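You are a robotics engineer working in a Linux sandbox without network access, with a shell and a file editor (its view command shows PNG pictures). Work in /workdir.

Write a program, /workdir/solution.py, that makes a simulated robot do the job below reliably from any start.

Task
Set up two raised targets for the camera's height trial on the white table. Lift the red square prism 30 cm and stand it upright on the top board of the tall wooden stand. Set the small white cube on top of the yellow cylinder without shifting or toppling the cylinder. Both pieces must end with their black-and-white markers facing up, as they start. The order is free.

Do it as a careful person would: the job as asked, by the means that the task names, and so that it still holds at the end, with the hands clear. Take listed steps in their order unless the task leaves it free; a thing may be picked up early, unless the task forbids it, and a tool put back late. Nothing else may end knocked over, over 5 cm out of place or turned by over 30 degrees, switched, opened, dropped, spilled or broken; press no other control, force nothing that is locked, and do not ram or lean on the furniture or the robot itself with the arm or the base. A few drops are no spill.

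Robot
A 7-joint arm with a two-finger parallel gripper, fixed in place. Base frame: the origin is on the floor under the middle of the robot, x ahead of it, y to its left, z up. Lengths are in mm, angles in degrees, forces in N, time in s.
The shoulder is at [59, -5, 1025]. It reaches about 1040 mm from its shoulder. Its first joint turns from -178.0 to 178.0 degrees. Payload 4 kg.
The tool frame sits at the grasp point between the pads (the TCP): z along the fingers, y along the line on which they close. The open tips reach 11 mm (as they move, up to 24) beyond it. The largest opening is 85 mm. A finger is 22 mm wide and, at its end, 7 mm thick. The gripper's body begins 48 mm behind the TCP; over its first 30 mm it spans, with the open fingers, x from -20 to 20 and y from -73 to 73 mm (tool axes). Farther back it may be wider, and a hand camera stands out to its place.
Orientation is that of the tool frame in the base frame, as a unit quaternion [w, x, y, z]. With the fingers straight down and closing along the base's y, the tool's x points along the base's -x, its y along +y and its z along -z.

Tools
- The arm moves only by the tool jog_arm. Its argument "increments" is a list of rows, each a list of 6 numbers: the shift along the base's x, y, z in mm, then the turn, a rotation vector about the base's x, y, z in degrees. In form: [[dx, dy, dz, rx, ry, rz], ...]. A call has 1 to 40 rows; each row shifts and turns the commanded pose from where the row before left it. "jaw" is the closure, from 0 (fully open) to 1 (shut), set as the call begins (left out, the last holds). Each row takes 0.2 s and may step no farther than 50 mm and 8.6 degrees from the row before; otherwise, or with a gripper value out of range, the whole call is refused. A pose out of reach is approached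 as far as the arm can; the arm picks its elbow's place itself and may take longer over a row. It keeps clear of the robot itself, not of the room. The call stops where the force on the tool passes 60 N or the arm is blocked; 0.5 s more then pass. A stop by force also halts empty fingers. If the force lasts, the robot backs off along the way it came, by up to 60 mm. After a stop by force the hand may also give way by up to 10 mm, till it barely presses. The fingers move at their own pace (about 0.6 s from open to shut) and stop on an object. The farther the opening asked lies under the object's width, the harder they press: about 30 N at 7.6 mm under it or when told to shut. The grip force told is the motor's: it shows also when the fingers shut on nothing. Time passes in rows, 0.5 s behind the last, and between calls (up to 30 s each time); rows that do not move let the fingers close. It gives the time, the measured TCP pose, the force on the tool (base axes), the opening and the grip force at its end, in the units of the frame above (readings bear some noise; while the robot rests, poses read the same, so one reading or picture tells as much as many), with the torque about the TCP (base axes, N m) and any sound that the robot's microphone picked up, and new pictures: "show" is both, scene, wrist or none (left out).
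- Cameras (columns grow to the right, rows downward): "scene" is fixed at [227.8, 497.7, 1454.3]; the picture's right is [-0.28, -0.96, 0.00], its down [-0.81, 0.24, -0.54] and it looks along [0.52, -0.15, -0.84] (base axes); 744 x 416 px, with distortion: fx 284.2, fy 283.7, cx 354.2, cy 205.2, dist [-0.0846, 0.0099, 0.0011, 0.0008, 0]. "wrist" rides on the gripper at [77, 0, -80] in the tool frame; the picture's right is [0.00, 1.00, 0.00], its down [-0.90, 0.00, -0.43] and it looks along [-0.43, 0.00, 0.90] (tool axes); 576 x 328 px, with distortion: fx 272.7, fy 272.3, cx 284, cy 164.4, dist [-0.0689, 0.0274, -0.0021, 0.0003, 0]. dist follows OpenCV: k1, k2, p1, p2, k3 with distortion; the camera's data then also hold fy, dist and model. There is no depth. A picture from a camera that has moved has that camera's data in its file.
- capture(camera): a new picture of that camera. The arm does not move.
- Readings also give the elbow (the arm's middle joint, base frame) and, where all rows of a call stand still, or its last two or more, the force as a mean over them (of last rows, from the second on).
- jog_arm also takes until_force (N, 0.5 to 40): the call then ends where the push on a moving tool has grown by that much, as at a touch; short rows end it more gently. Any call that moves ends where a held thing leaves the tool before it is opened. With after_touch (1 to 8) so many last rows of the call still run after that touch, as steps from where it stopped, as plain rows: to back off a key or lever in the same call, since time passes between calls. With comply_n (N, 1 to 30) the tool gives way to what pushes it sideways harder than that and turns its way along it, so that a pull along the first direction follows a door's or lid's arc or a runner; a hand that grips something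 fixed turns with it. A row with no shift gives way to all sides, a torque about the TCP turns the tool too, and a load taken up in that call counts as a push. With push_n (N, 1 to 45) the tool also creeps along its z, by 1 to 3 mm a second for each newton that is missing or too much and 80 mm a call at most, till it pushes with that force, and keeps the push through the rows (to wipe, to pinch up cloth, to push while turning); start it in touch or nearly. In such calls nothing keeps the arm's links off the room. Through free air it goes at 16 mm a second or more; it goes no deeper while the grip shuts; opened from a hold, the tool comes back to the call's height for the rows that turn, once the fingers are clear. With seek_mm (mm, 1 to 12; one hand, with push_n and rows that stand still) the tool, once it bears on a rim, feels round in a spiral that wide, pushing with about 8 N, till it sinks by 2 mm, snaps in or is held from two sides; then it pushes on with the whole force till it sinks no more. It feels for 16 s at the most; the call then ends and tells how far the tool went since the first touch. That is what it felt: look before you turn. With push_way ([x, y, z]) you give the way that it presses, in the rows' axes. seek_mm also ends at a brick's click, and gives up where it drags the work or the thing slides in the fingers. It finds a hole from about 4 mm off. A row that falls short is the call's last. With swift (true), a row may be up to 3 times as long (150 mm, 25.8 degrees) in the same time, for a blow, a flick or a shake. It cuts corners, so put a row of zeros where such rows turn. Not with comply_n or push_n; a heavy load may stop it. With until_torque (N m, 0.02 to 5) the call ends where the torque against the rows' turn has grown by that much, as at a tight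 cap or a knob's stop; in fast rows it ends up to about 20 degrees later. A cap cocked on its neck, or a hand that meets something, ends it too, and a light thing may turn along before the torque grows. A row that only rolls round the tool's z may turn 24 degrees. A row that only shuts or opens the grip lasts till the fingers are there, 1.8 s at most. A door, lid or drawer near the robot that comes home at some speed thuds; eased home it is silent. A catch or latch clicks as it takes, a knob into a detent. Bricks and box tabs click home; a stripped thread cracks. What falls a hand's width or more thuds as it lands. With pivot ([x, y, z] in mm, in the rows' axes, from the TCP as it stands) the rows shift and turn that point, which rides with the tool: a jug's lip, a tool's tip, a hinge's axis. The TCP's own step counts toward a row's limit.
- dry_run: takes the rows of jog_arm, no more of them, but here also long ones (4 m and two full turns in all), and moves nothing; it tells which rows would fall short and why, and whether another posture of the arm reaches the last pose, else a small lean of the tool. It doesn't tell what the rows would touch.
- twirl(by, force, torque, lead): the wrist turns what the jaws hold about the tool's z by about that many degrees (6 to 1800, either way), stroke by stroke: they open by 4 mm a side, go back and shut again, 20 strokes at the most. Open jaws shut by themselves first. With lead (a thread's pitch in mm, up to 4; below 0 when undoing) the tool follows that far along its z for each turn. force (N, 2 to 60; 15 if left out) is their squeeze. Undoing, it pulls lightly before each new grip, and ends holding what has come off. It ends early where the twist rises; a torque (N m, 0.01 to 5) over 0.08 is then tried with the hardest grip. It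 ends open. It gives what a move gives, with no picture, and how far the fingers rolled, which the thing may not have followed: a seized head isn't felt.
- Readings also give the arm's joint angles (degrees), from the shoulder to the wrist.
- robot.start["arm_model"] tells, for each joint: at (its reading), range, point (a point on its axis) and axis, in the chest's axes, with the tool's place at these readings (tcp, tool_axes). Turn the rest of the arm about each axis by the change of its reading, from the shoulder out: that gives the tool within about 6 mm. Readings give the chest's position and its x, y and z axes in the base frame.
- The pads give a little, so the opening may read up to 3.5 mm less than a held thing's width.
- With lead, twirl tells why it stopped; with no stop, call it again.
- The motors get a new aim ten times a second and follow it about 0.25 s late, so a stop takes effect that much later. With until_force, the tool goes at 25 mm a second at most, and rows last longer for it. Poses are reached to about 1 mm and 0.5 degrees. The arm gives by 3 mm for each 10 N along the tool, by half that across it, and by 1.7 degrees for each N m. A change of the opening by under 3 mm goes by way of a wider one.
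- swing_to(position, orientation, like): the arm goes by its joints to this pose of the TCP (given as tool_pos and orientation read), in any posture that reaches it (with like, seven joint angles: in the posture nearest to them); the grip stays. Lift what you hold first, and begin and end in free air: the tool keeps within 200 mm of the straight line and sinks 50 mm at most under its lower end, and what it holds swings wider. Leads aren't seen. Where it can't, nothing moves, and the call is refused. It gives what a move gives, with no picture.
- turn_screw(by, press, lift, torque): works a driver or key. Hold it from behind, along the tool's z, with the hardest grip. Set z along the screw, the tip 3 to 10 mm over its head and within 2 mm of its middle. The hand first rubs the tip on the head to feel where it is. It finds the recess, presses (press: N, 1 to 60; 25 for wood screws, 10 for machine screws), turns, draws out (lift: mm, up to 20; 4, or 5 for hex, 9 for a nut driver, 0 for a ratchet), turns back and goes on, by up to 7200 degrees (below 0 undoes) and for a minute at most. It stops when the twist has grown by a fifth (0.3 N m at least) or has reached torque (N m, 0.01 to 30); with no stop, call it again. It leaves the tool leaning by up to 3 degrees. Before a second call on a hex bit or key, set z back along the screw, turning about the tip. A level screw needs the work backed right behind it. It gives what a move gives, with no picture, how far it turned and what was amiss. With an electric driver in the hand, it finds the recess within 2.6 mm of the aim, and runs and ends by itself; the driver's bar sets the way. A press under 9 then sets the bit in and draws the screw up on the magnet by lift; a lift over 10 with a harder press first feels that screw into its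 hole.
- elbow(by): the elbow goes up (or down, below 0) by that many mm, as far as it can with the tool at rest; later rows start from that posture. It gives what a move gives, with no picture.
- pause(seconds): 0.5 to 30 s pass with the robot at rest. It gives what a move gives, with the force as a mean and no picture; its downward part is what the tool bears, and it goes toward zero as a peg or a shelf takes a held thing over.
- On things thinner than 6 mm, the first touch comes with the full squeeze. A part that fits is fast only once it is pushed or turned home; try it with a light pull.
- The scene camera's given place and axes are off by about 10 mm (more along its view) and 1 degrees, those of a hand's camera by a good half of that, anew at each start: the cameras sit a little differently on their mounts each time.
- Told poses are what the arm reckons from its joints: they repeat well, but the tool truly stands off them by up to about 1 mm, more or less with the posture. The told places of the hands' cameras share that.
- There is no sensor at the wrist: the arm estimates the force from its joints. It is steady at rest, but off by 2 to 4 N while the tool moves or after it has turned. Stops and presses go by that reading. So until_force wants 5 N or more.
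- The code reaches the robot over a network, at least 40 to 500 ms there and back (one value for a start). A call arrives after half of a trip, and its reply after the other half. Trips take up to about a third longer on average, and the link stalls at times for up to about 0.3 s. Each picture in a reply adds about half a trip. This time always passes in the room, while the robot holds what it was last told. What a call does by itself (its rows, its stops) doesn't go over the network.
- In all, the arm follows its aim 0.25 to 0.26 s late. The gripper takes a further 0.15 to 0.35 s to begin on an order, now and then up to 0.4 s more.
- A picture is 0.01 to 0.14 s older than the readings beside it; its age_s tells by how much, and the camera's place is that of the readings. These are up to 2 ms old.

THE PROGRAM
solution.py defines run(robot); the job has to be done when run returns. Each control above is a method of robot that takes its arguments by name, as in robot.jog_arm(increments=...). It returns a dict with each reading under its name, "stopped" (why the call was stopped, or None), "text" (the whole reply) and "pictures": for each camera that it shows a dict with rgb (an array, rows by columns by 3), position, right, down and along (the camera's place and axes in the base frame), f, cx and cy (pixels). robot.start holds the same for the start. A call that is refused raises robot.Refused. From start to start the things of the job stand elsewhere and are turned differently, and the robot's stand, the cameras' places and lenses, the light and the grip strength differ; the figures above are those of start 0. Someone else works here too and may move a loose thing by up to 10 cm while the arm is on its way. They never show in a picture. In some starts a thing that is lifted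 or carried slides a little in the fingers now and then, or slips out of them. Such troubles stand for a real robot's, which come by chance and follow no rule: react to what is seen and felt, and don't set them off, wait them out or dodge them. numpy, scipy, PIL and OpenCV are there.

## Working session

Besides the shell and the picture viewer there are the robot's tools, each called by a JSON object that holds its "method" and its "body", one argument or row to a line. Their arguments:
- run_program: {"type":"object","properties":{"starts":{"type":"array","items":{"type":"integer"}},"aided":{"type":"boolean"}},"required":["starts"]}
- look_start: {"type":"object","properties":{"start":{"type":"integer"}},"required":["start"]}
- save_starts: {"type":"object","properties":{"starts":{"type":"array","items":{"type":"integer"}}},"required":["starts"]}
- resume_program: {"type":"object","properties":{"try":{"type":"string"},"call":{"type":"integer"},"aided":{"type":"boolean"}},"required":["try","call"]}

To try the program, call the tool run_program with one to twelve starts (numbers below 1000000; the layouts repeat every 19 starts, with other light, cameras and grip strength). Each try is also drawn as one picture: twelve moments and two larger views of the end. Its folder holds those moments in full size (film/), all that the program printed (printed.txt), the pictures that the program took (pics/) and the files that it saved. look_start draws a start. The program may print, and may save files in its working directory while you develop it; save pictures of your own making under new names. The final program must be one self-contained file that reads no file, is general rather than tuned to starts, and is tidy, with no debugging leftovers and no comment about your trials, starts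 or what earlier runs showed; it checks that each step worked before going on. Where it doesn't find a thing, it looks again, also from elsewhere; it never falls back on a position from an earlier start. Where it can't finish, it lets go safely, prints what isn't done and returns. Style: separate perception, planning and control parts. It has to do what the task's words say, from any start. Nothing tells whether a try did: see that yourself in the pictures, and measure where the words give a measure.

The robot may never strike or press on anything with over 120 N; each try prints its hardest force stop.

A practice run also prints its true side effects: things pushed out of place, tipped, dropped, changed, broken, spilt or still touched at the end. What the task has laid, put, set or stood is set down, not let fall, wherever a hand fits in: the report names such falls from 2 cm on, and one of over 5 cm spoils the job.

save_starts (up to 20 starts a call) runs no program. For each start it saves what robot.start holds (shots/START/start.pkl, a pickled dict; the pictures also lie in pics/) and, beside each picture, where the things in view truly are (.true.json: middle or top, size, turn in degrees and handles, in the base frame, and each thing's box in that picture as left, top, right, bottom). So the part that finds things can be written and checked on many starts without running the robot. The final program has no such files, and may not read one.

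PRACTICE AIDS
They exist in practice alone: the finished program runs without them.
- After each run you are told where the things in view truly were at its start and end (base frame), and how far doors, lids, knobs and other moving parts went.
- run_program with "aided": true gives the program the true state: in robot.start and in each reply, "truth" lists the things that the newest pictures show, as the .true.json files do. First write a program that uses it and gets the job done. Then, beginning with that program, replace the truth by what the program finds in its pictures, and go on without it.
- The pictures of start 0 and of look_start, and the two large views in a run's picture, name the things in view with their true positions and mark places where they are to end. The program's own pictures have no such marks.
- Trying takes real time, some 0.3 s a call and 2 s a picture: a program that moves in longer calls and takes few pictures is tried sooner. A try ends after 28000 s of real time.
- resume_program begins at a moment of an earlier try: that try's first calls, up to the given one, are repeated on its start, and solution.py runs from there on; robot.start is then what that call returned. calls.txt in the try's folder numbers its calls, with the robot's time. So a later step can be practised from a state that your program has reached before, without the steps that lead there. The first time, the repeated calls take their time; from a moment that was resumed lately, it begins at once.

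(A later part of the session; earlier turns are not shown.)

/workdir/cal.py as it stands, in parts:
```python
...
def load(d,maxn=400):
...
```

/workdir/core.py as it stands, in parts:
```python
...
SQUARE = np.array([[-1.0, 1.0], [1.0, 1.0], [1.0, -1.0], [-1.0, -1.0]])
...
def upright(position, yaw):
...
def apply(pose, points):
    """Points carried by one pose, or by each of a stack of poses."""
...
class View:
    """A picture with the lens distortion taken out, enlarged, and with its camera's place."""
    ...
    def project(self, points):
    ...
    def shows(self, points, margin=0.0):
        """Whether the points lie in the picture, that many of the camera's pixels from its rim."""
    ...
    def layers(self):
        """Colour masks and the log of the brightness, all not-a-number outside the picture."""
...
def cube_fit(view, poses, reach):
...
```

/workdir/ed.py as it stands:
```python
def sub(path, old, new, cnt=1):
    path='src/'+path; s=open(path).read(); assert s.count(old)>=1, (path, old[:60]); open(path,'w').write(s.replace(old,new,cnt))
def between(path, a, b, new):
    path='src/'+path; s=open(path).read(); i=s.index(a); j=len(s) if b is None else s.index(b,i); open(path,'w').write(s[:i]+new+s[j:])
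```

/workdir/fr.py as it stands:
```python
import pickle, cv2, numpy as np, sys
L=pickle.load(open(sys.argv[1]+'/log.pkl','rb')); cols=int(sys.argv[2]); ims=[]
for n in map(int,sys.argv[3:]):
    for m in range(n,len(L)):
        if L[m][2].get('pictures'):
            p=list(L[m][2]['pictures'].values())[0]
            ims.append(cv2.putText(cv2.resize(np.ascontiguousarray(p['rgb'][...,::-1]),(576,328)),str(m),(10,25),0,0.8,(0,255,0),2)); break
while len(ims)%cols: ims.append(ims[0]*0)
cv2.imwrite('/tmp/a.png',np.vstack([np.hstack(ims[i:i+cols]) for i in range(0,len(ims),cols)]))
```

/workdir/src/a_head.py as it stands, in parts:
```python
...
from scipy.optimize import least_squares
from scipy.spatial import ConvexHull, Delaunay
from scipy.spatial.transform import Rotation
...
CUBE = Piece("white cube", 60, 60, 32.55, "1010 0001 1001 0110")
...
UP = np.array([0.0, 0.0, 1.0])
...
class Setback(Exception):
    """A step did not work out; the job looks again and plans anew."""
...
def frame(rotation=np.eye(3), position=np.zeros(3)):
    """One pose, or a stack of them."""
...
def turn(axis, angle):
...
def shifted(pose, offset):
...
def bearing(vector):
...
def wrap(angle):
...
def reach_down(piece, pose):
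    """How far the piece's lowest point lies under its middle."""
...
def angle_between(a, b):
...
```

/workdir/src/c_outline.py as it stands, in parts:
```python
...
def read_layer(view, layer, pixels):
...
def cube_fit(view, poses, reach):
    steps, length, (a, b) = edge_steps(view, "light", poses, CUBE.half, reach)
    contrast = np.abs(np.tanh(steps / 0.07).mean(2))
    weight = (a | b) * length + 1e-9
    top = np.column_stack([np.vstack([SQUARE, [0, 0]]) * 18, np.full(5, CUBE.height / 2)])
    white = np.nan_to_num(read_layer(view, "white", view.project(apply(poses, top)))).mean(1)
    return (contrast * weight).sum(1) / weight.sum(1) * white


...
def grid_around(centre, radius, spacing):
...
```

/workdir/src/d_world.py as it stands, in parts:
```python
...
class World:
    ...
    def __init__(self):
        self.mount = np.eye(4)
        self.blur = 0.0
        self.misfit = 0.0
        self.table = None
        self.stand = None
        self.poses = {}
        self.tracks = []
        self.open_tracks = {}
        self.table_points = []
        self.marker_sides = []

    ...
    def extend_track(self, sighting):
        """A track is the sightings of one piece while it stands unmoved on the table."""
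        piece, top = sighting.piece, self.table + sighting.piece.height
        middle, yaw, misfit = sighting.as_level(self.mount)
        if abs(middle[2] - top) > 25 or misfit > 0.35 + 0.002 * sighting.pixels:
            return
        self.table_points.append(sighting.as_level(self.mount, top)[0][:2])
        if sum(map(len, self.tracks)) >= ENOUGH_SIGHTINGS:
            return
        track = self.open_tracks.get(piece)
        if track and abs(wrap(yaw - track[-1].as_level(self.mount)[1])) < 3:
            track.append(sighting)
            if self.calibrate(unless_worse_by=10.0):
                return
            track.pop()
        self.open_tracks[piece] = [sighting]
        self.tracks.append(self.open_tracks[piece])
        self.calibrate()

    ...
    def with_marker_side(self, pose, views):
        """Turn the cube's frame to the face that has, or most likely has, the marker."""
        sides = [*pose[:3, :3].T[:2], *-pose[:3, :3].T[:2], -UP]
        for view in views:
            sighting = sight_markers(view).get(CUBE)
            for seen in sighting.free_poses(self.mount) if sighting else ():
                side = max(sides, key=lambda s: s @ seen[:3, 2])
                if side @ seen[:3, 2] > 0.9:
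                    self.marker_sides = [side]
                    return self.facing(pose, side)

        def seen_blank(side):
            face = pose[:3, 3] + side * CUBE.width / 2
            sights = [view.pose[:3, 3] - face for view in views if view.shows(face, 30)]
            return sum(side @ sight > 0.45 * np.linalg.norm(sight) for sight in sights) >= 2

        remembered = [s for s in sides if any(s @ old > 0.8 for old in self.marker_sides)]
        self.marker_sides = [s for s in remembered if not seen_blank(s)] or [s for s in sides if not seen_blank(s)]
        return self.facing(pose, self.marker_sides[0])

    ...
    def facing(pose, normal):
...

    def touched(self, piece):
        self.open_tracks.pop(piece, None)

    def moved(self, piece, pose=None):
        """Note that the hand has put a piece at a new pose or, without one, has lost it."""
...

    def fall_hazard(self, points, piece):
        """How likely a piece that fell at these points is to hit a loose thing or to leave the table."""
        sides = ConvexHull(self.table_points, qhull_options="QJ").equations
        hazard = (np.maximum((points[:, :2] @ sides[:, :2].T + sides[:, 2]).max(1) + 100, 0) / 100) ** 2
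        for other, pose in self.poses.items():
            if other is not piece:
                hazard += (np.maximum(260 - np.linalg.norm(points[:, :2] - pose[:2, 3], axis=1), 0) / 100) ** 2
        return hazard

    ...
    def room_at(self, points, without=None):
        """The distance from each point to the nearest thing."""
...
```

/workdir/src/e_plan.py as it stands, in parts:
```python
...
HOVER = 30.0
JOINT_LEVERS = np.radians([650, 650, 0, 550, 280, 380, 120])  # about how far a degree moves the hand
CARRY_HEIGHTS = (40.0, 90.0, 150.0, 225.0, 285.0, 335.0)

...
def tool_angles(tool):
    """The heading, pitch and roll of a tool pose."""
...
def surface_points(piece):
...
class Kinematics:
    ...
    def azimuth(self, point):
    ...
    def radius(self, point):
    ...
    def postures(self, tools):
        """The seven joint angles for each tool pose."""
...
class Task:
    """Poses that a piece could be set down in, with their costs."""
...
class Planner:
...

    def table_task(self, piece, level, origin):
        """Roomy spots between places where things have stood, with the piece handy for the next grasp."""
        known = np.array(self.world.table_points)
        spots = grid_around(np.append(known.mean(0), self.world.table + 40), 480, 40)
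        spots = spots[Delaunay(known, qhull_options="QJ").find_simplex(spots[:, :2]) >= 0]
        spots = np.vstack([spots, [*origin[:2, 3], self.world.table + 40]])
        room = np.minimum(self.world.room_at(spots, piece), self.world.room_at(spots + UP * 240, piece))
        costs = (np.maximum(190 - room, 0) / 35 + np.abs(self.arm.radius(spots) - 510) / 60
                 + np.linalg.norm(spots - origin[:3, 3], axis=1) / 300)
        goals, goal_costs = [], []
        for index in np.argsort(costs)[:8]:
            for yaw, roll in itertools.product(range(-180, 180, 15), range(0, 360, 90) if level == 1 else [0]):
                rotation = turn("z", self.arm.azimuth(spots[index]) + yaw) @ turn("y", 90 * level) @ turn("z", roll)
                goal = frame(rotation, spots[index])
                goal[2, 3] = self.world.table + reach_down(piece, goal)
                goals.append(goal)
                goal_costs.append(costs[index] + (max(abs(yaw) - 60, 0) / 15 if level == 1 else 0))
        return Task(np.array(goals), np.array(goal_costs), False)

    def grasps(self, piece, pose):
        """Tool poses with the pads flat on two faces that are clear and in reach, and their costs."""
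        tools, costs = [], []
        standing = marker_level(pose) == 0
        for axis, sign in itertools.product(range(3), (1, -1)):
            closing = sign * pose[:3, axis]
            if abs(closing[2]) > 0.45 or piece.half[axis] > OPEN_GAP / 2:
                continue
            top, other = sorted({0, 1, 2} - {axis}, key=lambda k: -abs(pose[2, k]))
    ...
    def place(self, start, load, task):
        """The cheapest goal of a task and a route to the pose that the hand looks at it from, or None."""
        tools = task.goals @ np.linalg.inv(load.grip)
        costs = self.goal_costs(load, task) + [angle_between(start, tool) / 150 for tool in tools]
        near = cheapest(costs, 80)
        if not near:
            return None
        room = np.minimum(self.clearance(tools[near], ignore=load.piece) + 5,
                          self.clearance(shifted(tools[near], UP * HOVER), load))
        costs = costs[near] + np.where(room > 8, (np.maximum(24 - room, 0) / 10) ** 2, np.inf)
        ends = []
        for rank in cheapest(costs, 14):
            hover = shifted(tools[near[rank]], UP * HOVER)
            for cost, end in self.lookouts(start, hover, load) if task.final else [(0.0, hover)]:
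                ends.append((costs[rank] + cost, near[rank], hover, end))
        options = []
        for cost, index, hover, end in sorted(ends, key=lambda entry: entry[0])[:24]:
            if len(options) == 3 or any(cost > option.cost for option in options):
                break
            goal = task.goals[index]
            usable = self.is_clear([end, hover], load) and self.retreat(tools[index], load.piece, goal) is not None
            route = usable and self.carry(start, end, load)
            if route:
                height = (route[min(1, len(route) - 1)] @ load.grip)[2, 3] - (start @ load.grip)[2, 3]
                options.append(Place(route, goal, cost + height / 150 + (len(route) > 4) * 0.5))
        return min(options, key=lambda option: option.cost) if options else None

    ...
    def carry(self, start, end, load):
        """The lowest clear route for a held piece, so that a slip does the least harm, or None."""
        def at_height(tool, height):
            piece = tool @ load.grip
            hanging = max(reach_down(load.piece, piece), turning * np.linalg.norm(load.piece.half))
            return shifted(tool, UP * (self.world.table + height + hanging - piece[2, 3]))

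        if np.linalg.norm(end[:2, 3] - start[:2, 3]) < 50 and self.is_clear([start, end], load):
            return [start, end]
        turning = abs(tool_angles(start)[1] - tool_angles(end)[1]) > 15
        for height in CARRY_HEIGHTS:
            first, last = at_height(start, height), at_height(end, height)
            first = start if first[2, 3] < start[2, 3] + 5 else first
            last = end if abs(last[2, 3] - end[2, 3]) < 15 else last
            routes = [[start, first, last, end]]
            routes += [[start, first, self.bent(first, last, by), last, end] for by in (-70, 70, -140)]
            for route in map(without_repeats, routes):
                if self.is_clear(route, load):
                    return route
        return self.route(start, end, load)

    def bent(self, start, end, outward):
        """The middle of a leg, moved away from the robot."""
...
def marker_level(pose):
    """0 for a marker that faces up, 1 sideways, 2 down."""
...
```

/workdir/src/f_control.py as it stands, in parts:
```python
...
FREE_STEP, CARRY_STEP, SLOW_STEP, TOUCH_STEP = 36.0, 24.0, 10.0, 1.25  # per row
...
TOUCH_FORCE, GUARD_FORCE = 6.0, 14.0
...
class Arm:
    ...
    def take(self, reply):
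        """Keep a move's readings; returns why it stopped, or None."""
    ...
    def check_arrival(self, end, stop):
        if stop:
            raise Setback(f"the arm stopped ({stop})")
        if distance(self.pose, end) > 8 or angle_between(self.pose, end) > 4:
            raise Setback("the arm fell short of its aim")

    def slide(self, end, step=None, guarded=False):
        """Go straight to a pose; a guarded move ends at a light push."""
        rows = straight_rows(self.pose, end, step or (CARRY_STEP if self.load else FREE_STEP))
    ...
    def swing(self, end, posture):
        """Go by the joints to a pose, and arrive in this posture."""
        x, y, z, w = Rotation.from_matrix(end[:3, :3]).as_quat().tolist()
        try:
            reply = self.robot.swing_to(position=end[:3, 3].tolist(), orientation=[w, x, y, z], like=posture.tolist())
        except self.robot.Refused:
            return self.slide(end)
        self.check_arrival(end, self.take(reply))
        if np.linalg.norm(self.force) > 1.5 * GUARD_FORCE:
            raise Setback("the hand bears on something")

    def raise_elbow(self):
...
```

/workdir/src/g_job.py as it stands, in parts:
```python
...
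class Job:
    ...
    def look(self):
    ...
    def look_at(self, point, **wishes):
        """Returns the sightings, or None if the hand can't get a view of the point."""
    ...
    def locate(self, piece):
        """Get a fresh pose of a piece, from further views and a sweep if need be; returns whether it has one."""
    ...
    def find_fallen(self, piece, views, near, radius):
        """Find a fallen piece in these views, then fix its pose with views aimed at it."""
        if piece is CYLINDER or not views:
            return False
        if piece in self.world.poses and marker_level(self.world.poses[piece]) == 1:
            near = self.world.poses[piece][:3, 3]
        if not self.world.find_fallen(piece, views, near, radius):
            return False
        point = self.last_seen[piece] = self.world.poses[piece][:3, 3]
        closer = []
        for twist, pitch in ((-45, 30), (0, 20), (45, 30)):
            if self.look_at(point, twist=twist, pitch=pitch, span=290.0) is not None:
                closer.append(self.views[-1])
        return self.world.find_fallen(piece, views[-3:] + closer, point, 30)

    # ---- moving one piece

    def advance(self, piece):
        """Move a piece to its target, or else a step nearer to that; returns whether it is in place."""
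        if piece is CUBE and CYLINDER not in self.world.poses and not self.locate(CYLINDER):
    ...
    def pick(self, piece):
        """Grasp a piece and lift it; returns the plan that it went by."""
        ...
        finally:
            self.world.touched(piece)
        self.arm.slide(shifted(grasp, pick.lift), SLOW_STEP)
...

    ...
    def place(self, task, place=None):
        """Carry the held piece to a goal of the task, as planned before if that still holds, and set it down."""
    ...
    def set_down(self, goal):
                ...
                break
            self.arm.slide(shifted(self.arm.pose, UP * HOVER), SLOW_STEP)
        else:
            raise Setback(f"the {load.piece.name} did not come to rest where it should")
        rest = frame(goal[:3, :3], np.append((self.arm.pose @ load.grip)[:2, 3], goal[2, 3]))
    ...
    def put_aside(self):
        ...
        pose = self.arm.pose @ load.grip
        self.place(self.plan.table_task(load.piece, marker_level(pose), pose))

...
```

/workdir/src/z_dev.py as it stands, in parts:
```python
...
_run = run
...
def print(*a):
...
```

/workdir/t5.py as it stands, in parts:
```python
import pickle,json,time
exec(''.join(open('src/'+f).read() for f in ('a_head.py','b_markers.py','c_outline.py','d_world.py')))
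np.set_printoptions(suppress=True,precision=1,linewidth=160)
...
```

```bash
cd /workdir && for r in runs/012*; do echo == $r; grep -A4 -E "TEST DROP|thud" $r/log.txt | grep -E "TRUTH" | cut -c1-80; grep -c EXCEPTION $r/printed.txt; done
```

```text
== runs/012_start10
      TRUTH red square prism [346. 422. 880.] -110.0 0
      TRUTH white marker cube [308. 634. 830.] 80.0 0
0
== runs/012_start14
      TRUTH red square prism [ 411. -282.  880.] 40.0 0
      TRUTH white marker cube [ 566. -219.  830.] -90.0 0
0
== runs/012_start15
      TRUTH red square prism [340. 407. 880.] 70.0 0
      TRUTH white marker cube [290. 603. 830.] -80.0 0
0
== runs/012_start16
      TRUTH red square prism [423. 320. 880.] 30.0 0
      TRUTH red square prism [303. 252. 832.] 119.0 90
      TRUTH white marker cube [343. 388. 830.] -159.0 0
0
== runs/012_start17
      TRUTH red square prism [348. 330. 832.] 140.0 90
      TRUTH white marker cube [281. 450. 830.] 179.0 90
0
== runs/012_start18
      TRUTH red square prism [376. 251. 832.] -20.0 90
      TRUTH white marker cube [348. 489. 830.] 20.0 0
0
```

```bash
cd /workdir && python3 ev.py 012_start17 60 280 | grep -v -E " sw " | awk '{ if ($0 ~ /TRUTH/) t=$0; else { if (t!="") print t; t=""; print } }' | cut -c1-125
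```

```text
 TRUTH R [435. 433. 913.] 140.0 2
63 121.0 place/go [ 422.8 420.7 1268.3] [50. 30. 0.] 62.3 17.4 [0.6, 1.2, -0.6]
 TRUTH R [ 434. 434. 1200.] 140.0 2
64 122.6 place/ft [ 423.4 419.9 1268.8] [50. 30. 0.] 85.1 0.0 [0.6, 0.5, 0.0] thud
 TRUTH R [348. 330. 832.] 140.0 90
>> Setback: the red prism left the fingers.
65 123.5 empty_hand/let_go [ 423.4 419.9 1268.7] [50. 30. 0.] 85.1 0.0 [0.7, 0.6, 0.2]
66 125.3 let_go/back_off [ 400.6 393.4 1343.5] [50. 30. 0.] 85.1 0.1 [0.6, 0.9, -0.1]
109 201.8 advance/pick [347.3 328.9 842.1] [ 50. -10. 0.] 85.1 0.1 [1.7, 0.7, -1.2]
110 203.9 advance/pick [347.7 328.9 842.9] [ 50. -10. 0.] 62.8 11.9 [1.4, 1.7, -2.5]
111 205.6 advance/pick [347.7 328.8 843. ] [ 50. -10. 0.] 62.3 16.9 [0.0, 0.7, -0.3]
112 207.0 advance/pick [347.4 328.1 881.6] [ 50. -10. 0.] 62.3 17.1 [1.4, 0.0, -3.0]
 TRUTH R [236. 443. 832.] 44.0 90
116 215.5 place/set_down [234.1 445.9 881.4] [-52. -10. -0.] 62.8 14.8 [5.7, -5.9, 22.0]
118 216.9 place/set_down [233.8 446.7 879.9] [-52. -10. 0.] 64.4 19.5 [5.3, -2.6, 29.9]
119 218.8 place/set_down [233.1 447.4 881.3] [-51. -10. 0.] 60.7 9.2 [1.1, -1.6, 5.1] stopped in row 6: FORCEe
 TRUTH R [235. 445. 833.] 43.0 90
121 221.0 set_down/bears [232.9 447.7 883.1] [-51. -10. -0.] 60.0 6.9 [-0.2, -1.7, 3.6] stopped in row 5: FORCEe
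122 222.5 place/set_down [233.1 447.9 880.9] [-51. -10. 0.] 85.1 0.0 [-0.6, -0.1, 0.6]
 TRUTH R [235. 445. 831.] 43.0 90
123 224.3 set_down/back_off [242.2 436.6 960. ] [-51. -10. 1.] 85.1 0.1 [-2.4, 0.6, 0.8]
165 296.6 advance/pick [235.3 444.7 842.8] [133. -18. 0.] 85.1 0.1 [2.0, -0.6, 1.7]
166 298.7 advance/pick [235.3 444.7 842.7] [133. -18. 0.] 61.2 5.3 [1.7, -0.1, 0.3]
167 300.8 advance/pick [235.3 444.6 843.3] [133. -18. 0.] 60.0 20.5 [0.7, 0.1, 0.4]
 TRUTH R [235. 445. 833.] 43.0 90
168 302.5 advance/pick [235.2 444.6 843. ] [133. -18. 0.] 60.5 18.5 [0.1, 0.4, -0.2]
169 304.2 advance/pick [236. 444.4 884.1] [133. -18. 0.] 60.5 18.9 [0.4, -0.1, -2.8]
 TRUTH R [238. 463. 914.] 53.0 0
179 318.0 place/set_down [244. 457.1 915.4] [145. 72. 0.] 60.5 19.1 [1.3, -0.1, -2.7]
181 319.3 place/set_down [245.1 457.1 914.2] [144. 72. 0.] 60.5 18.6 [0.0, 0.2, 0.5]
182 326.5 place/set_down [244.7 456.3 881. ] [144. 72. -0.] 60.5 18.6 [-1.5, -0.2, -0.7] stopped in row 33: FORCE
 TRUTH R [238. 462. 880.] 53.0 0
184 328.7 set_down/bears [244.9 456.1 880.9] [144. 72. -0.] 60.5 19.2 [-0.4, 0.3, 1.0] stopped in row 4: FORCEe
185 330.0 place/set_down [244.9 456.1 880.9] [144. 72. -0.] 85.1 0.2 [-0.4, 0.4, 0.8]
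186 331.9 set_down/back_off [273.2 436. 956.3] [144. 72. -0.] 85.1 0.0 [0.0, 0.2, -1.0]
209 372.9 advance/pick [224.1 470.4 940.8] [-37. 40. 0.] 85.1 0.0 [-0.3, 0.0, -1.0]
211 375.4 advance/pick [224.1 470.6 941.7] [-37. 40. 0.] 61.2 5.1 [0.0, -0.9, -1.8]
212 377.2 advance/pick [224. 470.8 941.9] [-37. 40. 0.] 60.5 18.4 [0.7, -0.9, 0.4]
213 378.9 advance/pick [223.8 469.6 981.1] [-37. 40. 0.] 60.5 18.3 [0.3, -0.2, -2.8]
 TRUTH R [484. 495. 895.] 99.0 4
>> Setback: the red prism has slid too far to be lifted high.
219 387.4 empty_hand/put_aside [ 469.1 493.5 1012.5] [10. 40. 0.] 60.5 19.1 [-0.3, 0.1, -3.4]
 TRUTH R [256. 441. 909.] 125.0 2
223 392.4 place/set_down [242. 432.5 999.6] [36. 43. -0.] 60.5 19.1 [0.9, -0.4, -2.6]
 TRUTH R [258. 443. 910.] 125.0 2
225 394.1 place/set_down [240.2 429.9 986.2] [36. 45. 0.] 60.5 19.2 [0.2, 1.0, -0.6]
 TRUTH R [258. 442. 897.] 125.0 0
226 398.4 place/set_down [240.3 430. 969.3] [36. 45. 0.] 60.5 18.8 [-1.9, -0.7, 0.1] stopped in row 18: FORCE
 TRUTH R [258. 442. 880.] 125.0 0
228 400.2 place/set_down [240.3 430. 969.3] [36. 45. 0.] 85.1 0.1 [-1.4, -0.5, 0.0]
229 402.3 set_down/back_off [ 240.4 429.3 1053.7] [36. 45. -0.] 85.1 0.1 [-1.0, -1.3, -1.3]
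240 429.6 advance/pick [244.8 432.1 941.7] [35. 40. 0.] 85.1 0.0 [-0.1, 2.6, 1.1]
242 432.6 advance/pick [244.6 432.2 942.2] [35. 40. 0.] 61.2 5.0 [0.6, 2.9, 1.6]
243 434.7 advance/pick [244.6 432.3 942.3] [35. 40. 0.] 60.5 19.2 [0.4, 2.6, 0.3]
244 436.2 advance/pick [245.3 432.4 981.9] [35. 40. -0.] 60.5 18.6 [0.2, 2.0, -0.5]
 TRUTH R [258. 441. 913.] 124.0 2
246 437.6 place/go [244.9 432.2 991.5] [35. 40. 0.] 60.5 18.0 [0.9, 0.3, -1.8]
 TRUTH R [396. 351. 880.] 109.0 0
>> Setback: the red prism left the fingers.
248 442.3 empty_hand/let_go [487.6 204.7 989.7] [ 2. 41. 0.] 85.1 0.1 [-0.1, 1.1, 0.9]
249 444.3 let_go/back_off [ 452.7 203.9 1065.3] [ 2. 41. 0.] 85.1 0.0 [-0.1, 2.1, -0.2]
 TRUTH R [399. 358. 880.] 107.0 0
256 460.6 advance/pick [384. 353.1 941.4] [17. 40. 0.] 85.1 0.1 [-2.1, 0.0, 0.6]
 TRUTH R [400. 360. 880.] 107.0 0
258 463.1 advance/pick [383.8 353.3 941.7] [18. 40. -0.] 61.2 5.3 [-1.1, 0.8, 0.6]
 TRUTH R [402. 358. 880.] 106.0 0
259 465.2 advance/pick [383.6 353.2 941.9] [18. 40. -0.] 60.5 17.7 [-0.8, 0.4, 0.0]
260 466.7 advance/pick [383.9 353.1 981.3] [17. 40. 0.] 60.5 17.7 [0.4, -0.5, -1.4]
 TRUTH R [402. 358. 919.] 106.0 0
262 469.3 place/go [470.3 493.9 981.3] [10. 40. 0.] 60.5 17.8 [-0.3, -0.5, -0.3]
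 TRUTH R [489. 497. 919.] 99.0 0
264 472.9 place/go [ 468.4 494.7 1268.4] [10. 40. -0.] 60.5 17.4 [0.3, 0.2, 0.5]
 TRUTH R [ 488. 499. 1207.] 99.0 0
266 474.8 place/set_down [ 468.3 494. 1272.8] [10. 40. -0.] 60.5 17.3 [-0.5, -0.4, -0.9]
 TRUTH R [ 488. 498. 1211.] 99.0 0
267 477.7 place/set_down [ 585.7 348.8 1273.7] [10. 39. 0.] 60.5 18.1 [-2.2, 1.8, -1.2]
 TRUTH R [ 604. 352. 1206.] 99.0 2
269 479.4 place/set_down [ 585.5 347.6 1264.3] [10. 41. -0.] 60.5 17.9 [1.4, -1.1, -0.4]
 TRUTH R [ 606. 351. 1198.] 99.0 0
270 484.4 place/set_down [ 584.9 347.7 1246.8] [10. 41. -0.] 60.5 17.7 [0.1, 0.3, 0.0] stopped in row 20: FORCE
 TRUTH R [ 605. 351. 1180.] 99.0 0
272 486.4 place/set_down [ 586.1 348.2 1246.7] [10. 41. -0.] 85.1 0.1 [-1.1, -0.2, 0.4]
273 488.3 set_down/back_off [ 551.9 342.2 1321. ] [10. 41. -0.] 85.1 0.1 [0.3, -0.5, 0.0]
```

```bash
cd /workdir && awk '$1+0>=300 && $1+0<=386' runs/012_start17/log.txt | grep -E "  look |Setback" | cut -c1-150; grep -n -B3 "no longer" runs/012_start17/log.txt | cut -c1-150; N=$(awk '$1+0>=300 && $1+0<=386' runs/012_start17/log.txt | grep -E "  look " | awk '{print $1}' | head -12); python3 fr.py runs/012_start17 4 $N; python3 -c "
import cv2;a=cv2.imread('/tmp/a.png');cv2.imwrite('/tmp/a.png',cv2.resize(a,None,fx=0.75,fy=0.75,interpolation=cv2.INTER_AREA))"
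```

```text
304    look {} tab 804.8 [603.  349.6]
309    look {'y': ([399.4, 613.4, 900.8], 0, 54)} tab 804.8 [603.  349.6]
318    look {'g': ([194.5, 760.6, 874.8], 0, 38)} tab 804.8 [603.  349.6]
325    look {} tab 804.8 [603.  349.6]
328    look {} tab 804.8 [603.  349.6]
333    look {} tab 804.8 [603.  349.6]
341    look {} tab 804.8 [603.  349.6]
347    look {} tab 804.8 [603.  349.6]
353    look {'w': ([280.2, 447.1, 837.3], 90, 15)} tab 804.8 [603.  349.6]
361    look {} tab 804.8 [603.  349.6]
364    look {} tab 804.8 [603.  349.6]
367    look {} tab 804.8 [603.  349.6]
372    look {} tab 804.8 [603.  349.6]
384    look {'w': ([278.0, 448.8, 834.3], 89, 47)} tab 804.8 [603.  349.6]
386    look {'w': ([277.9, 449.8, 835.3], 90, 90)} tab 804.8 [603.  349.6]
397-339 612.5 swing_to pick/go [320.9 435.6 927.4] [ 14. -18.  -0.] [ 53  43   2  68 -12  84 -35] 85.1 0.0 [-0.8, -1.8, -1.0]  
398-340 614.0 swing_to pick/go [323.1 445.5 913.1] [ -1. -26.  -0.] [ 48  47   0  66 -20  85 -44] 85.1 0.1 [1.2, -0.5, -0.5]  
399-341    look {} tab 804.8 [603.  349.6]
400:>> Setback: the white cube is no longer where it was.
```

View /tmp/a.png

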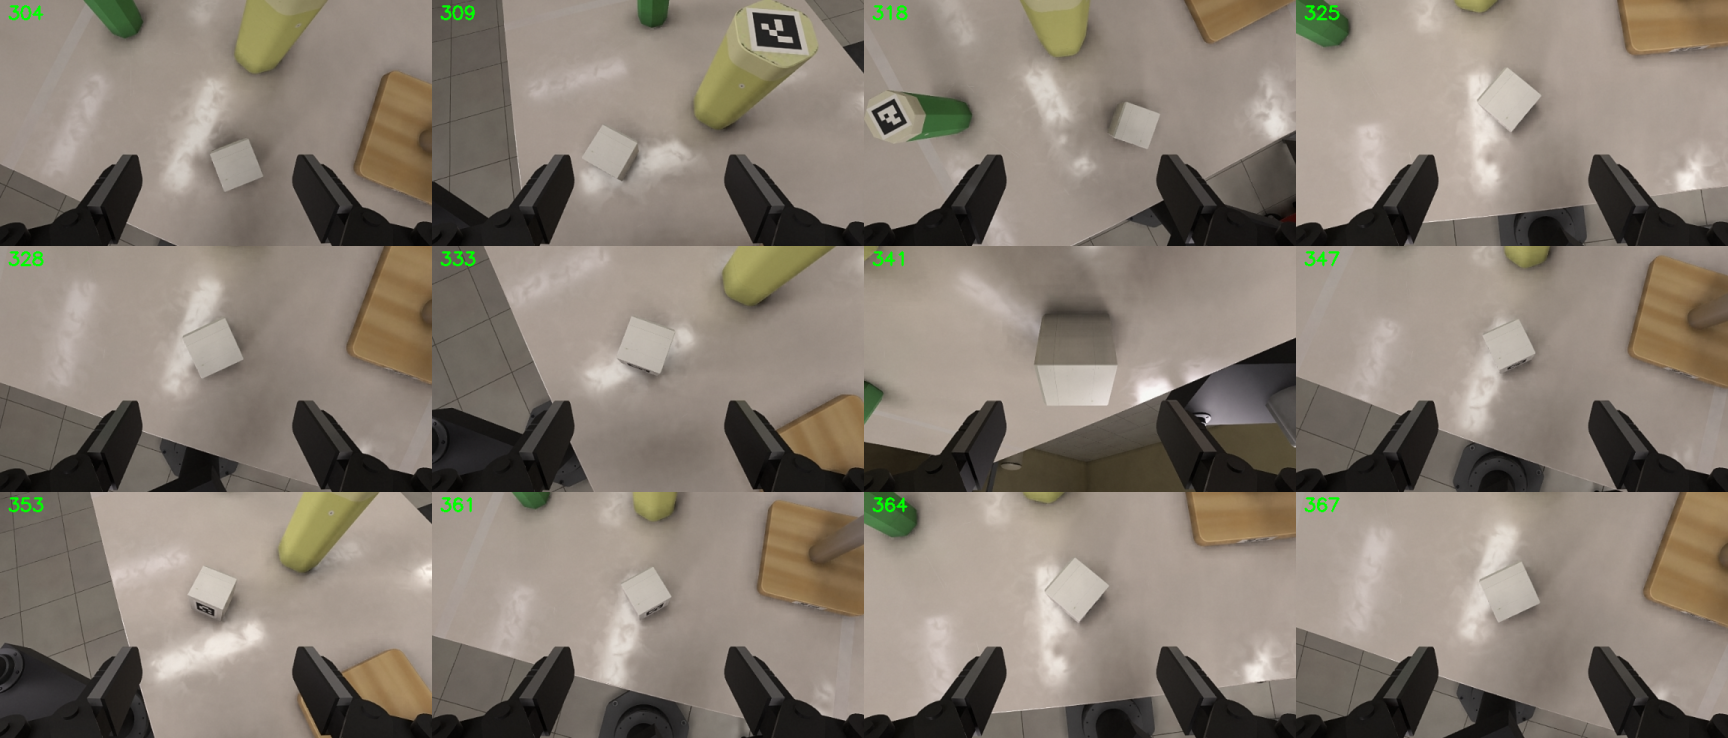

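```bash
cd /workdir && for r in runs/012*; do echo -n "$r: "; grep -o 'tab [0-9.]*' $r/log.txt | awk '{printf "%s ", $2}' | cut -c1-150; echo; done; python3 cal.py runs/012_start17; grep -E "  look " runs/012_start17/log.txt | head -9 | cut -c1-170; python3 ev.py 012_start17 0 42 full | grep -B1 " look " | grep sw | cut -c1-100; python3 - <<'E'
import pickle
from core import *
L=pickle.load(open('runs/012_start17/log.pkl','rb')); v=View(L[341][2]['pictures']['wrist'])
for dz in (0,5):
  pose=upright(np.array([281.,450,830+dz]),179)
  print(cube_fit(v,pose[None],8.0)); top=np.column_stack([np.vstack([SQUARE,[0,0]])*18,np.full(5,30)]); px=v.project(apply(pose,top)).astype(int)
  print(px.tolist(), v.layers['white'][px[:,1],px[:,0]], v.rgb[px[:,1],px[:,0]].tolist())
E
```

```text
runs/012_start10: 800.9 796.1 800.0 799.9 801.8 802.0 802.1 802.2 802.2 802.2 802.2 802.1 802.1 802.1 802.1 802.2 802.2 802.2 802.2 802.2 802.2 802.2 802.2 802.2 802.2 

runs/012_start14: 798.6 793.6 798.7 799.3 799.3 800.5 800.9 800.9 801.3 801.5 801.5 801.5 801.5 801.5 801.5 801.5 801.5 801.5 801.5 801.6 801.6 801.5 801.5 801.5 801.5 

runs/012_start15: 785.0 786.7 797.0 797.7 799.8 800.0 800.3 800.4 800.4 800.4 800.5 800.5 800.6 800.6 800.6 800.6 800.6 800.6 800.6 800.6 800.6 800.6 800.6 800.6 800.6 

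runs/012_start16:  792.9 793.0 793.5 793.5 796.0 799.4 799.4 799.6 799.8 799.8 799.8 799.8 799.9 800.0 800.0 800.0 800.0 800.1 800.1 800.1 800.1 800.1 800.1 800.1 800.1

runs/012_start17:  807.2 801.8 801.6 801.7 801.9 803.2 803.4 803.4 803.5 803.6 803.6 803.6 803.6 803.6 803.6 804.3 804.3 804.3 804.3 804.3 804.3 804.3 804.3 805.1 805.1

runs/012_start18:  809.8 808.2 808.0 802.6 801.6 801.5 801.5 801.5 801.5 801.5 801.5 801.6 801.5 801.5 801.5 801.5 801.5 801.5 801.5 801.5 801.5 801.6 801.7 801.7 801.7

012_start17 36 t [-2.2  5.9  5.7] rot [0.  0.3 0.2] bleed -0.11 rms 1.80
11    look {} tab None None
15    look {'r': ([197.6, 357.3, 887.2], 0, 24), 'w': ([31.1, 595.4, 837.2], 0, 18)} tab 807.2 None
18    look {'w': ([28.8, 591.6, 831.8], 0, 18), 'g': ([196.6, 760.5, 871.8], 0, 16), 'y': ([402.0, 616.6, 897.8], 0, 24)} tab 801.8 None
23    look {'r': ([191.0, 353.2, 881.6], 0, 34), 'w': ([23.5, 591.1, 831.6], 0, 15), 'y': ([396.2, 613.4, 897.6], 0, 29)} tab 801.6 [612.8 353.8]
32    look {'r': ([191.1, 353.1, 881.7], 0, 51)} tab 801.7 [612.8 353.8]
34    look {'r': ([191.1, 353.0, 881.9], 0, 38), 'w': ([25.3, 590.0, 831.9], 0, 24)} tab 801.9 [604.9 350.8]
37    look {'r': ([192.4, 353.6, 883.2], 0, 60)} tab 803.2 [604.9 350.8]
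39    look {'r': ([192.6, 353.2, 883.4], 0, 116)} tab 803.4 [604.9 350.8]
43    look {'r': ([192.6, 353.2, 883.4], 0, 106)} tab 803.4 [604.9 350.8]
10 22.6 sw sweep/go [ 480.4 185.9 1274.6] [16. 50. -0.] [ 32 -12 0 95 16 49 -21] 85.1 0.2 [-0.7, 0.2
14 28.2 sw sweep/go [ 328.3 283.8 1255.2] [54. 24. 0.] [40 -4 -2 77 -5 84 12] 85.1 0.0 [-1.2, 1.5, -
17 32.2 sw sweep/go [ 359.9 348.7 1274.4] [61. 50. 0.] [ 37 -11 0 94 -24 52 32] 85.1 0.0 [-1.3, 0.2,
22 44.3 sw look_at/go [ 247.8 244.4 1058.4] [114. 58. -0.] [ 0 9 0 125 -52 83 138] 85.1 0.0 [-0.2, 2
31 59.0 sw look_at/go [ 182.2 329. 1056.1] [70. 10. 0.] [ 60 -1 -9 106 0 64 1] 85.1 0.0 [0.2, 0.4, -
33 62.3 sw look_at/go [ 160.7 272.2 1096.8] [69. 32. 0.] [ 69 -26 0 124 -1 50 1] 85.1 0.0 [-0.6, 1.0
36 70.4 sw pick/go [ 158.3 316.4 1014. ] [48. 30. -0.] [ 95 -10 3 130 32 42 -64] 85.1 0.0 [-1.3, 0.1
[0.9753248]
[[663, 378], [656, 440], [550, 441], [538, 379], [602, 412]] [1.0000001 1.0000001 1.0000001 1.0000001 1.0000001] [[197, 189, 181], [214, 208, 198], [200, 193, 182], [188, 181, 171], [201, 193, 183]]
[0.76395509]
[[664, 392], [657, 453], [549, 454], [537, 393], [602, 426]] [1.0000001 1.0000001 1.0000001 1.0000001 1.0000001] [[205, 197, 189], [171, 160, 150], [175, 163, 152], [193, 185, 175], [204, 196, 187]]
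```

```bash
cd /workdir && python3 - <<'E'
from ed import *
between('c_outline.py','    top = np.column_stack([np.vstack([SQUARE, [0, 0]])','    return (contrast','''    top = poses[:, None, :3, 3] + np.column_stack([np.vstack([SQUARE, [0, 0]]) * 15, np.full(5, CUBE.height / 2)])
    white = np.nan_to_num(read_layer(view, "white", view.project(top))).mean(1)
''')
sub('d_world.py','''        self.open_tracks = {}
''','''        self.open_tracks = {}
        self.handled = set()
''')
sub('d_world.py','''    def touched(self, piece):
        self.open_tracks.pop(piece, None)

''','')
sub('g_job.py','self.world.touched(piece)','self.world.handled.add(piece)')
sub('d_world.py','''        if abs(middle[2] - top) > 25 or misfit''','''        if piece in self.handled or abs(middle[2] - top) > 25 or misfit''')
sub('d_world.py','while it stands unmoved on the table."""','while it stands on the table, unmoved and not yet handled."""')
between('d_world.py','    def fall_hazard','        for other, pose','''    def beyond_table(self, points):
        """How far points lie outside the part of the table on which things were seen to stand."""
        sides = ConvexHull(self.table_points, qhull_options="QJ").equations
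        return (points[..., :2] @ sides[:, :2].T + sides[:, 2]).max(-1)

    def fall_hazard(self, points, piece):
        """How likely a piece that fell at these points is to hit a loose thing or to leave the table."""
        hazard = (np.maximum(self.beyond_table(points) + 100, 0) / 100) ** 2
''')
sub('a_head.py','import ConvexHull, Delaunay','import ConvexHull')
between('d_world.py','        def seen_blank(side):','        remembered =','''        def seen_blank(side):
            face = pose[:3, 3] + side * CUBE.width / 2
            sights = [view.pose[:3, 3] - face for view in views if view.shows(face, 50)]
            return any(side @ sight > 0.5 * np.linalg.norm(sight) and np.linalg.norm(sight) < 330 for sight in sights)

''')
between('e_plan.py','    def table_task(','    def grasps(','''    def table_task(self, piece, level, origin, stray=300.0):
        """Roomy spots, about that near, with the marker at this level and the piece handy for the next grasp."""
        here = np.append(origin[:2, 3], self.world.table + 40)
        spots = grid_around(here, 600, 40)
        spots = spots[self.world.beyond_table(spots) < 15]
        room = np.minimum(self.world.room_at(spots, piece), self.world.room_at(spots + UP * 240, piece))
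        costs = (np.maximum(190 - room, 0) / 35 + np.abs(self.arm.radius(spots) - 510) / 60
                 + np.linalg.norm(spots - here, axis=1) / stray)
        goals, goal_costs = [], []
        for index in np.argsort(costs)[:8]:
            for yaw, roll in itertools.product(range(-180, 180, 15), range(0, 360, 90) if level == 1 else [0]):
                rotation = turn("z", self.arm.azimuth(spots[index]) + yaw) @ turn("y", 90 * level) @ turn("z", roll)
                goal = frame(rotation, spots[index])
                goal[2, 3] = self.world.table + reach_down(piece, goal)
                goals.append(goal)
                goal_costs.append(costs[index] + (max(abs(yaw) - 60, 0) / 15 if level == 1 else 0))
        free = self.world.room_at(apply(np.array(goals), surface_points(piece)), piece).min(1) > 12
        return Task(np.array(goals), np.where(free, goal_costs, np.inf), False)

''')
sub('g_job.py','marker_level(pose), pose))','marker_level(pose), pose, stray=30.0))')
sub('g_job.py','''        self.arm.slide(shifted(self.arm.pose, UP * HOVER), SLOW_STEP)
        pose = self.arm.pose @ load.grip
        self.place''','''        self.arm.slide(shifted(self.arm.pose, UP * CARRY_HEIGHTS[0]), SLOW_STEP)
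        pose = self.arm.pose @ load.grip
        self.place''')
sub('e_plan.py','CARRY_HEIGHTS = (40.0, 90.0, 150.0, 225.0, 285.0, 335.0)','CARRY_HEIGHTS = (24.0, 45.0, 90.0, 150.0, 225.0, 285.0, 335.0)')
sub('e_plan.py','''        costs = self.goal_costs(load, task) + [angle_between(start, tool) / 150 for tool in tools]
''','''        costs = self.goal_costs(load, task)
        costs += np.abs(self.arm.postures(tools) - self.arm.postures(start[None]))[:, [0, 4, 6]].max(1) / 120
''')
sub('e_plan.py','''            routes += [[start, first, self.bent(first, last, by), last, end] for by in (-70, 70, -140)]
''','''            vias = (self.bent(first, last, by) for by in (-70, 70, -140))
            routes += [[start, first, via, last, end] for via in vias if self.world.beyond_table(via[:3, 3]) < 50]
''')
sub('f_control.py','''            raise Setback("the arm fell short of its aim")
''','''            raise Setback("the arm fell short of its aim")
        if np.linalg.norm(self.force) > 1.4 * GUARD_FORCE:
            raise Setback("the hand bears on something")
''')
sub('f_control.py','''        self.check_arrival(end, self.take(reply))
        if np.linalg.norm(self.force) > 1.5 * GUARD_FORCE:
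            raise Setback("the hand bears on something")
''','''        self.check_arrival(end, self.take(reply))
''')
sub('g_job.py','''        return self.world.find_fallen(piece, views[-3:] + closer, point, 30)
''','''        if not self.world.find_fallen(piece, views[-3:] + closer, point, 30):
            return False
        if piece is CUBE:
            self.find_marker_side()
        return True

    def find_marker_side(self):
        """Look at the fallen cube's sides, the handiest first, till it is clear where its marker is."""
        pose = self.world.poses[CUBE]
        point = pose[:3, 3]

        def twist(side):
            return wrap(bearing(-side) - self.plan.arm.azimuth(point))

        for side in sorted((s for s in self.world.marker_sides if abs(s[2]) < 0.5), key=lambda s: abs(twist(s))):
            if len(self.world.marker_sides) < 2 or not any(side @ other > 0.8 for other in self.world.marker_sides):
                continue
            for heading, pitch in ((twist(side), 65.0), (wrap(twist(side) + 180), -25.0)):
                if abs(heading) < 100 and self.look_at(point, twist=heading, pitch=pitch, span=270.0) is not None:
                    self.world.poses[CUBE] = self.world.with_marker_side(pose, self.views[-1:])
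                    if not any(side @ other > 0.8 for other in self.world.marker_sides[1:] and self.world.marker_sides):
                        break
''')
E
sed -n '/def with_marker_side/,/def facing/p' src/d_world.py
```

```text
    def with_marker_side(self, pose, views):
        """Turn the cube's frame to the face that has, or most likely has, the marker."""
        sides = [*pose[:3, :3].T[:2], *-pose[:3, :3].T[:2], -UP]
        for view in views:
            sighting = sight_markers(view).get(CUBE)
            for seen in sighting.free_poses(self.mount) if sighting else ():
                side = max(sides, key=lambda s: s @ seen[:3, 2])
                if side @ seen[:3, 2] > 0.9:
                    self.marker_sides = [side]
                    return self.facing(pose, side)

        def seen_blank(side):
            face = pose[:3, 3] + side * CUBE.width / 2
            sights = [view.pose[:3, 3] - face for view in views if view.shows(face, 50)]
            return any(side @ sight > 0.5 * np.linalg.norm(sight) and np.linalg.norm(sight) < 330 for sight in sights)

        remembered = [s for s in sides if any(s @ old > 0.8 for old in self.marker_sides)]
        self.marker_sides = [s for s in remembered if not seen_blank(s)] or [s for s in sides if not seen_blank(s)]
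        return self.facing(pose, self.marker_sides[0])

    @staticmethod
    def facing(pose, normal):
```

```bash
cd /workdir && python3 - <<'E'
from ed import *
sub('d_world.py','''        sides = [*pose[:3, :3].T[:2], *-pose[:3, :3].T[:2], -UP]
''','''        sides = sorted([*pose[:3, :3].T, *-pose[:3, :3].T], key=lambda side: -side[2])[1:]
''')
sub('d_world.py','''        remembered = [s for s in sides if any(s @ old > 0.8 for old in self.marker_sides)]
        self.marker_sides = [s for s in remembered if not seen_blank(s)] or [s for s in sides if not seen_blank(s)]
        return self.facing(pose, self.marker_sides[0])
''','''        unseen = [side for side in sides if not seen_blank(side)]
        self.marker_sides = [side for side in unseen if self.may_bear_marker(side)] or unseen
        return self.facing(pose, self.marker_sides[0])

    def may_bear_marker(self, side):
        return any(side @ other > 0.8 for other in self.marker_sides)
''')
between('g_job.py','    def find_marker_side(self):','    # ---- moving one piece','''    def find_marker_side(self):
        """Look at the fallen cube's sides, forward or backward, till it is clear where its marker is."""
        pose = self.world.poses[CUBE]
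        looks = [(wrap(bearing(sign * side) - self.plan.arm.azimuth(pose[:3, 3])), pitch, side)
                 for side in self.world.marker_sides if abs(side[2]) < 0.5 for sign, pitch in ((-1, 65), (1, -25))]
        for twist, pitch, side in sorted(looks, key=lambda look: abs(look[0])):
            if abs(twist) < 110 and len(self.world.marker_sides) > 1 and self.world.may_bear_marker(side):
                if self.look_at(pose[:3, 3], twist=twist, pitch=pitch, span=260.0) is not None:
                    self.world.poses[CUBE] = self.world.with_marker_side(pose, self.views[-1:])

''')
E
cat > flip.py <<'E'

def DEV(robot):
    """Lay the cube on its side or head by a toss, then let the job go on."""
    state = {'left': 1}; _ft = Job.find_target
    def ft(self, piece):
        if piece is CUBE and state['left']:
            state['left'] = 0; builtins.print('TEST TOSS')
            h, p, _ = tool_angles(self.arm.pose); k = int(abs(self.arm.pose[0, 3] * 10)) % 3
            pose = self.arm.pose @ self.arm.load.grip
            self.place(self.plan.table_task(CUBE, 1, pose))
            if k:
                self.locate(CUBE); tasks = self.plan.tasks
                self.plan.tasks = lambda piece, pose: [self.plan.table_task(CUBE, 2, pose)]
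                try: pick = self.pick(CUBE)
                finally: self.plan.tasks = tasks
                self.place(pick.task, pick.place)
            self.world.marker_sides = []; self.world.poses[CUBE] = upright(self.world.poses[CUBE][:3, 3], 0)
            raise Setback('TEST laid the cube at level %d' % (1 + (k > 0)))
        return _ft(self, piece)
    Job.find_target = ft
    try: _run(robot)
    finally: Job.find_target = _ft
E
./build.sh flip.py && python3 t12.py 0 1 2 4 7 10 18 | cut -c1-110
```

```text
1760 core.py
0 r final tw -24 pitch 40 tw2 -11 cost 3.7 [ 24.  24. 330. 300.] 1.3s
0 w final tw -37 pitch 40 tw2 -38 cost 3.5 [ 24.  24.  24. 222. 192.] 0.9s
1 r STAGE tw -48 pitch 25 tw2 -30 cost 5.4 [24. 45. 45. 30.  0.] 1.1s
1 w final tw -47 pitch 30 tw2 -15 cost 5.1 [ 24.  24. 222. 192.] 0.9s
2 r final tw 22 pitch 25 tw2 28 cost 2.7 [ 24.  24. 330. 300.] 1.0s
2 w final tw 92 pitch 40 tw2 55 cost 3.7 [ 24.  24. 222. 192.] 0.8s
4 r final tw 33 pitch 40 tw2 0 cost 3.9 [ 24.  45.  45. 330. 300.] 1.2s
4 w final tw 27 pitch 35 tw2 24 cost 4.2 [ 24. 150. 150. 222. 192.] 0.9s
7 r final tw 86 pitch 40 tw2 34 cost 3.0 [ 24.  45.  45. 330. 300.] 1.3s
7 w final tw 108 pitch 40 tw2 55 cost 3.9 [ 24.  24.  24. 222. 192.] 1.0s
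10 r final tw 45 pitch 40 tw2 37 cost 3.8 [ 24.  24. 330. 300.] 2.7s
10 w final tw 119 pitch 30 tw2 4 cost 5.0 [ 24.  24.  24. 222. 192.] 1.1s
18 r final tw 93 pitch 40 tw2 28 cost 4.3 [ 24.  90.  90. 330. 300.] 2.9s
18 w final tw 44 pitch 35 tw2 50 cost 3.5 [ 24.  24. 222. 192.] 1.7s
```

{"method": "run_program", "body": {
  "starts": [0,4,6,8,13],
  "aided": true
}}

```text
start 0: the program ran to its end; ended at 3366 s after 1932 calls; force stops 0; side effects: white cube tipped; picture: runs/013_start0/film.png
truly, at the start (base frame, mm): red square prism middle [337.0, 433.0, 880.0], turned 34.0 degrees; top of the tall wooden stand top [641.0, 349.0, 1100.0], turned -45.0 degrees; white marker cube middle [364.0, 694.0, 830.0], turned 30.0 degrees; yellow cylinder middle [477.0, 639.0, 896.0], turned 40.0 degrees; upper clamp knob middle [802.0, -111.0, 1109.0], turned to 0.0 degrees (shut 0.0, open 180.0)
truly, at the end (base frame, mm): red square prism middle [642.0, 348.0, 1180.0], turned -90.0 degrees; top of the tall wooden stand top [641.0, 349.0, 1100.0], turned -45.0 degrees; white marker cube middle [319.0, 453.0, 830.0], turned -44.0 degrees; yellow cylinder middle [477.0, 639.0, 896.0], turned 40.0 degrees; green octagonal prism middle [231.0, 759.0, 870.0], turned -45.0 degrees; tall wooden stand middle [641.0, 349.0, 950.0], turned -45.0 degrees
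truly, parts that move: upper clamp knob turns from 0 (shut) to 180 (open) degrees: 0 at the start, 0 to 0 on the way, 0 at the end
Setback: the red prism has slid too far to be lifted high.
HEARD 84 thud
Setback: the red prism left the fingers.
TEST TOSS
Setback: TEST laid the cube at level 2.
Setback: the white cube is no longer where it was.
Setback: the white cube is no longer where it was.
Setback: the white cube is no longer where it was.
Setback: the white cube is no longer where it was.
Setback: the white cube is no longer where it was.
Setback: the white cube is no longer where it was.
Setback: the white cube is no longer where it was.
Setback: the white cube is no longer where it was.
Setback: the white cube is no longer where it was.
Setback: the white cube is no longer where it was.
Setback: the white cube is no longer where it was.
Setback: the white cube is no longer where it was.
Setback: the white cube is no longer where it was.
Setback: the white cube is no longer where it was.
Setback: the white cube is no longer where it was.
Setback: the white cube is no longer where it was.
Setback: the white cube is no longer where it was.
Setback: the white cube is no longer where it was.
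Setback: the white cube is no longer where it was.
Setback: the white cube is no longer where it was.
Setback: the white cube is no longer where it was.
Setback: the white cube is no longer where it was.
Setback: the white cube is no longer where it was.
Setback: the white cube is no longer where it was.
Setback: the white cube is no longer where it was.
Not done: the white cube is not in its place.
cpu 281

start 4: the program ran to its end; ended at 712 s after 411 calls; force stops 0; side effects: none; picture: runs/013_start4/film.png
truly, at the start (base frame, mm): red square prism middle [225.0, 532.0, 880.0], turned 15.0 degrees; top of the tall wooden stand top [673.0, 348.0, 1100.0], turned -45.0 degrees; white marker cube middle [377.0, 771.0, 830.0], turned -176.0 degrees; yellow cylinder middle [487.0, 634.0, 896.0], turned -45.0 degrees
truly, at the end (base frame, mm): red square prism middle [670.0, 348.0, 1180.0], turned -50.0 degrees; top of the tall wooden stand top [673.0, 348.0, 1100.0], turned -45.0 degrees; white marker cube middle [487.0, 634.0, 1022.0], turned 20.0 degrees; yellow cylinder middle [487.0, 634.0, 896.0], turned -45.0 degrees
TEST TOSS
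Setback: TEST laid the cube at level 2.
Done: both pieces stand in their places, markers up.
cpu 58

start 6: the program ran to its end; ended at 783 s after 486 calls; force stops 0; side effects: none; picture: runs/013_start6/film.png
truly, at the start (base frame, mm): red square prism middle [489.0, 59.0, 880.0], turned 94.0 degrees; top of the tall wooden stand top [667.0, -80.0, 1100.0], turned -90.0 degrees; white marker cube middle [453.0, 564.0, 830.0], turned -11.0 degrees; yellow cylinder middle [769.0, 193.0, 896.0], turned -95.0 degrees; tall wooden stand middle [667.0, -80.0, 950.0], turned -90.0 degrees
truly, at the end (base frame, mm): red square prism middle [666.0, -83.0, 1180.0], turned 130.0 degrees; top of the tall wooden stand top [667.0, -80.0, 1100.0], turned -90.0 degrees; white marker cube middle [769.0, 194.0, 1022.0], turned 60.0 degrees; yellow cylinder middle [769.0, 193.0, 896.0], turned -95.0 degrees; tall wooden stand middle [667.0, -80.0, 950.0], turned -90.0 degrees
TEST TOSS
Setback: TEST laid the cube at level 2.
Setback: the fingers did not close on the white cube.
Done: both pieces stand in their places, markers up.
cpu 66

start 8: the program ran to its end; ended at 381 s after 236 calls; force stops 0; side effects: none; picture: runs/013_start8/film.png
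truly, at the start (base frame, mm): red square prism middle [467.0, 300.0, 880.0], turned 0.0 degrees; top of the tall wooden stand top [647.0, 392.0, 1100.0], turned -45.0 degrees; white marker cube middle [125.0, 723.0, 830.0], turned -103.0 degrees; yellow cylinder middle [443.0, 640.0, 896.0], turned 71.0 degrees; upper clamp knob middle [802.0, -111.0, 1109.0], turned to 0.0 degrees (shut 0.0, open 180.0)
truly, at the end (base frame, mm): red square prism middle [646.0, 394.0, 1180.0], turned -30.0 degrees; top of the tall wooden stand top [647.0, 392.0, 1100.0], turned -45.0 degrees; white marker cube middle [443.0, 640.0, 1022.0], turned -80.0 degrees; yellow cylinder middle [443.0, 640.0, 896.0], turned 71.0 degrees
truly, parts that move: upper clamp knob turns from 0 (shut) to 180 (open) degrees: 0 at the start, 0 to 0 on the way, 0 at the end
TEST TOSS
Setback: TEST laid the cube at level 1.
Done: both pieces stand in their places, markers up.
cpu 38

start 13: the program ran to its end; ended at 474 s after 268 calls; force stops 0; side effects: none; picture: runs/013_start13/film.png
truly, at the start (base frame, mm): red square prism middle [269.0, 415.0, 880.0], turned -168.0 degrees; top of the tall wooden stand top [566.0, 382.0, 1100.0], turned -45.0 degrees; white marker cube middle [83.0, 483.0, 830.0], turned 72.0 degrees; yellow cylinder middle [409.0, 617.0, 896.0], turned -9.0 degrees; upper clamp knob middle [731.0, -111.0, 1109.0], turned to 0.0 degrees (shut 0.0, open 180.0)
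truly, at the end (base frame, mm): red square prism middle [563.0, 382.0, 1180.0], turned 150.0 degrees; top of the tall wooden stand top [566.0, 382.0, 1100.0], turned -45.0 degrees; white marker cube middle [410.0, 616.0, 1022.0], turned 10.0 degrees; yellow cylinder middle [409.0, 617.0, 896.0], turned -9.0 degrees
truly, parts that move: upper clamp knob turns from 0 (shut) to 180 (open) degrees: 0 at the start, 0 to 0 on the way, 0 at the end
TEST TOSS
Setback: the arm stopped (stopped in row 9: the force on the tool changed by as much as was asked; the commanded pose now lies on the row's line, as f
Done: both pieces stand in their places, markers up.
cpu 43
```

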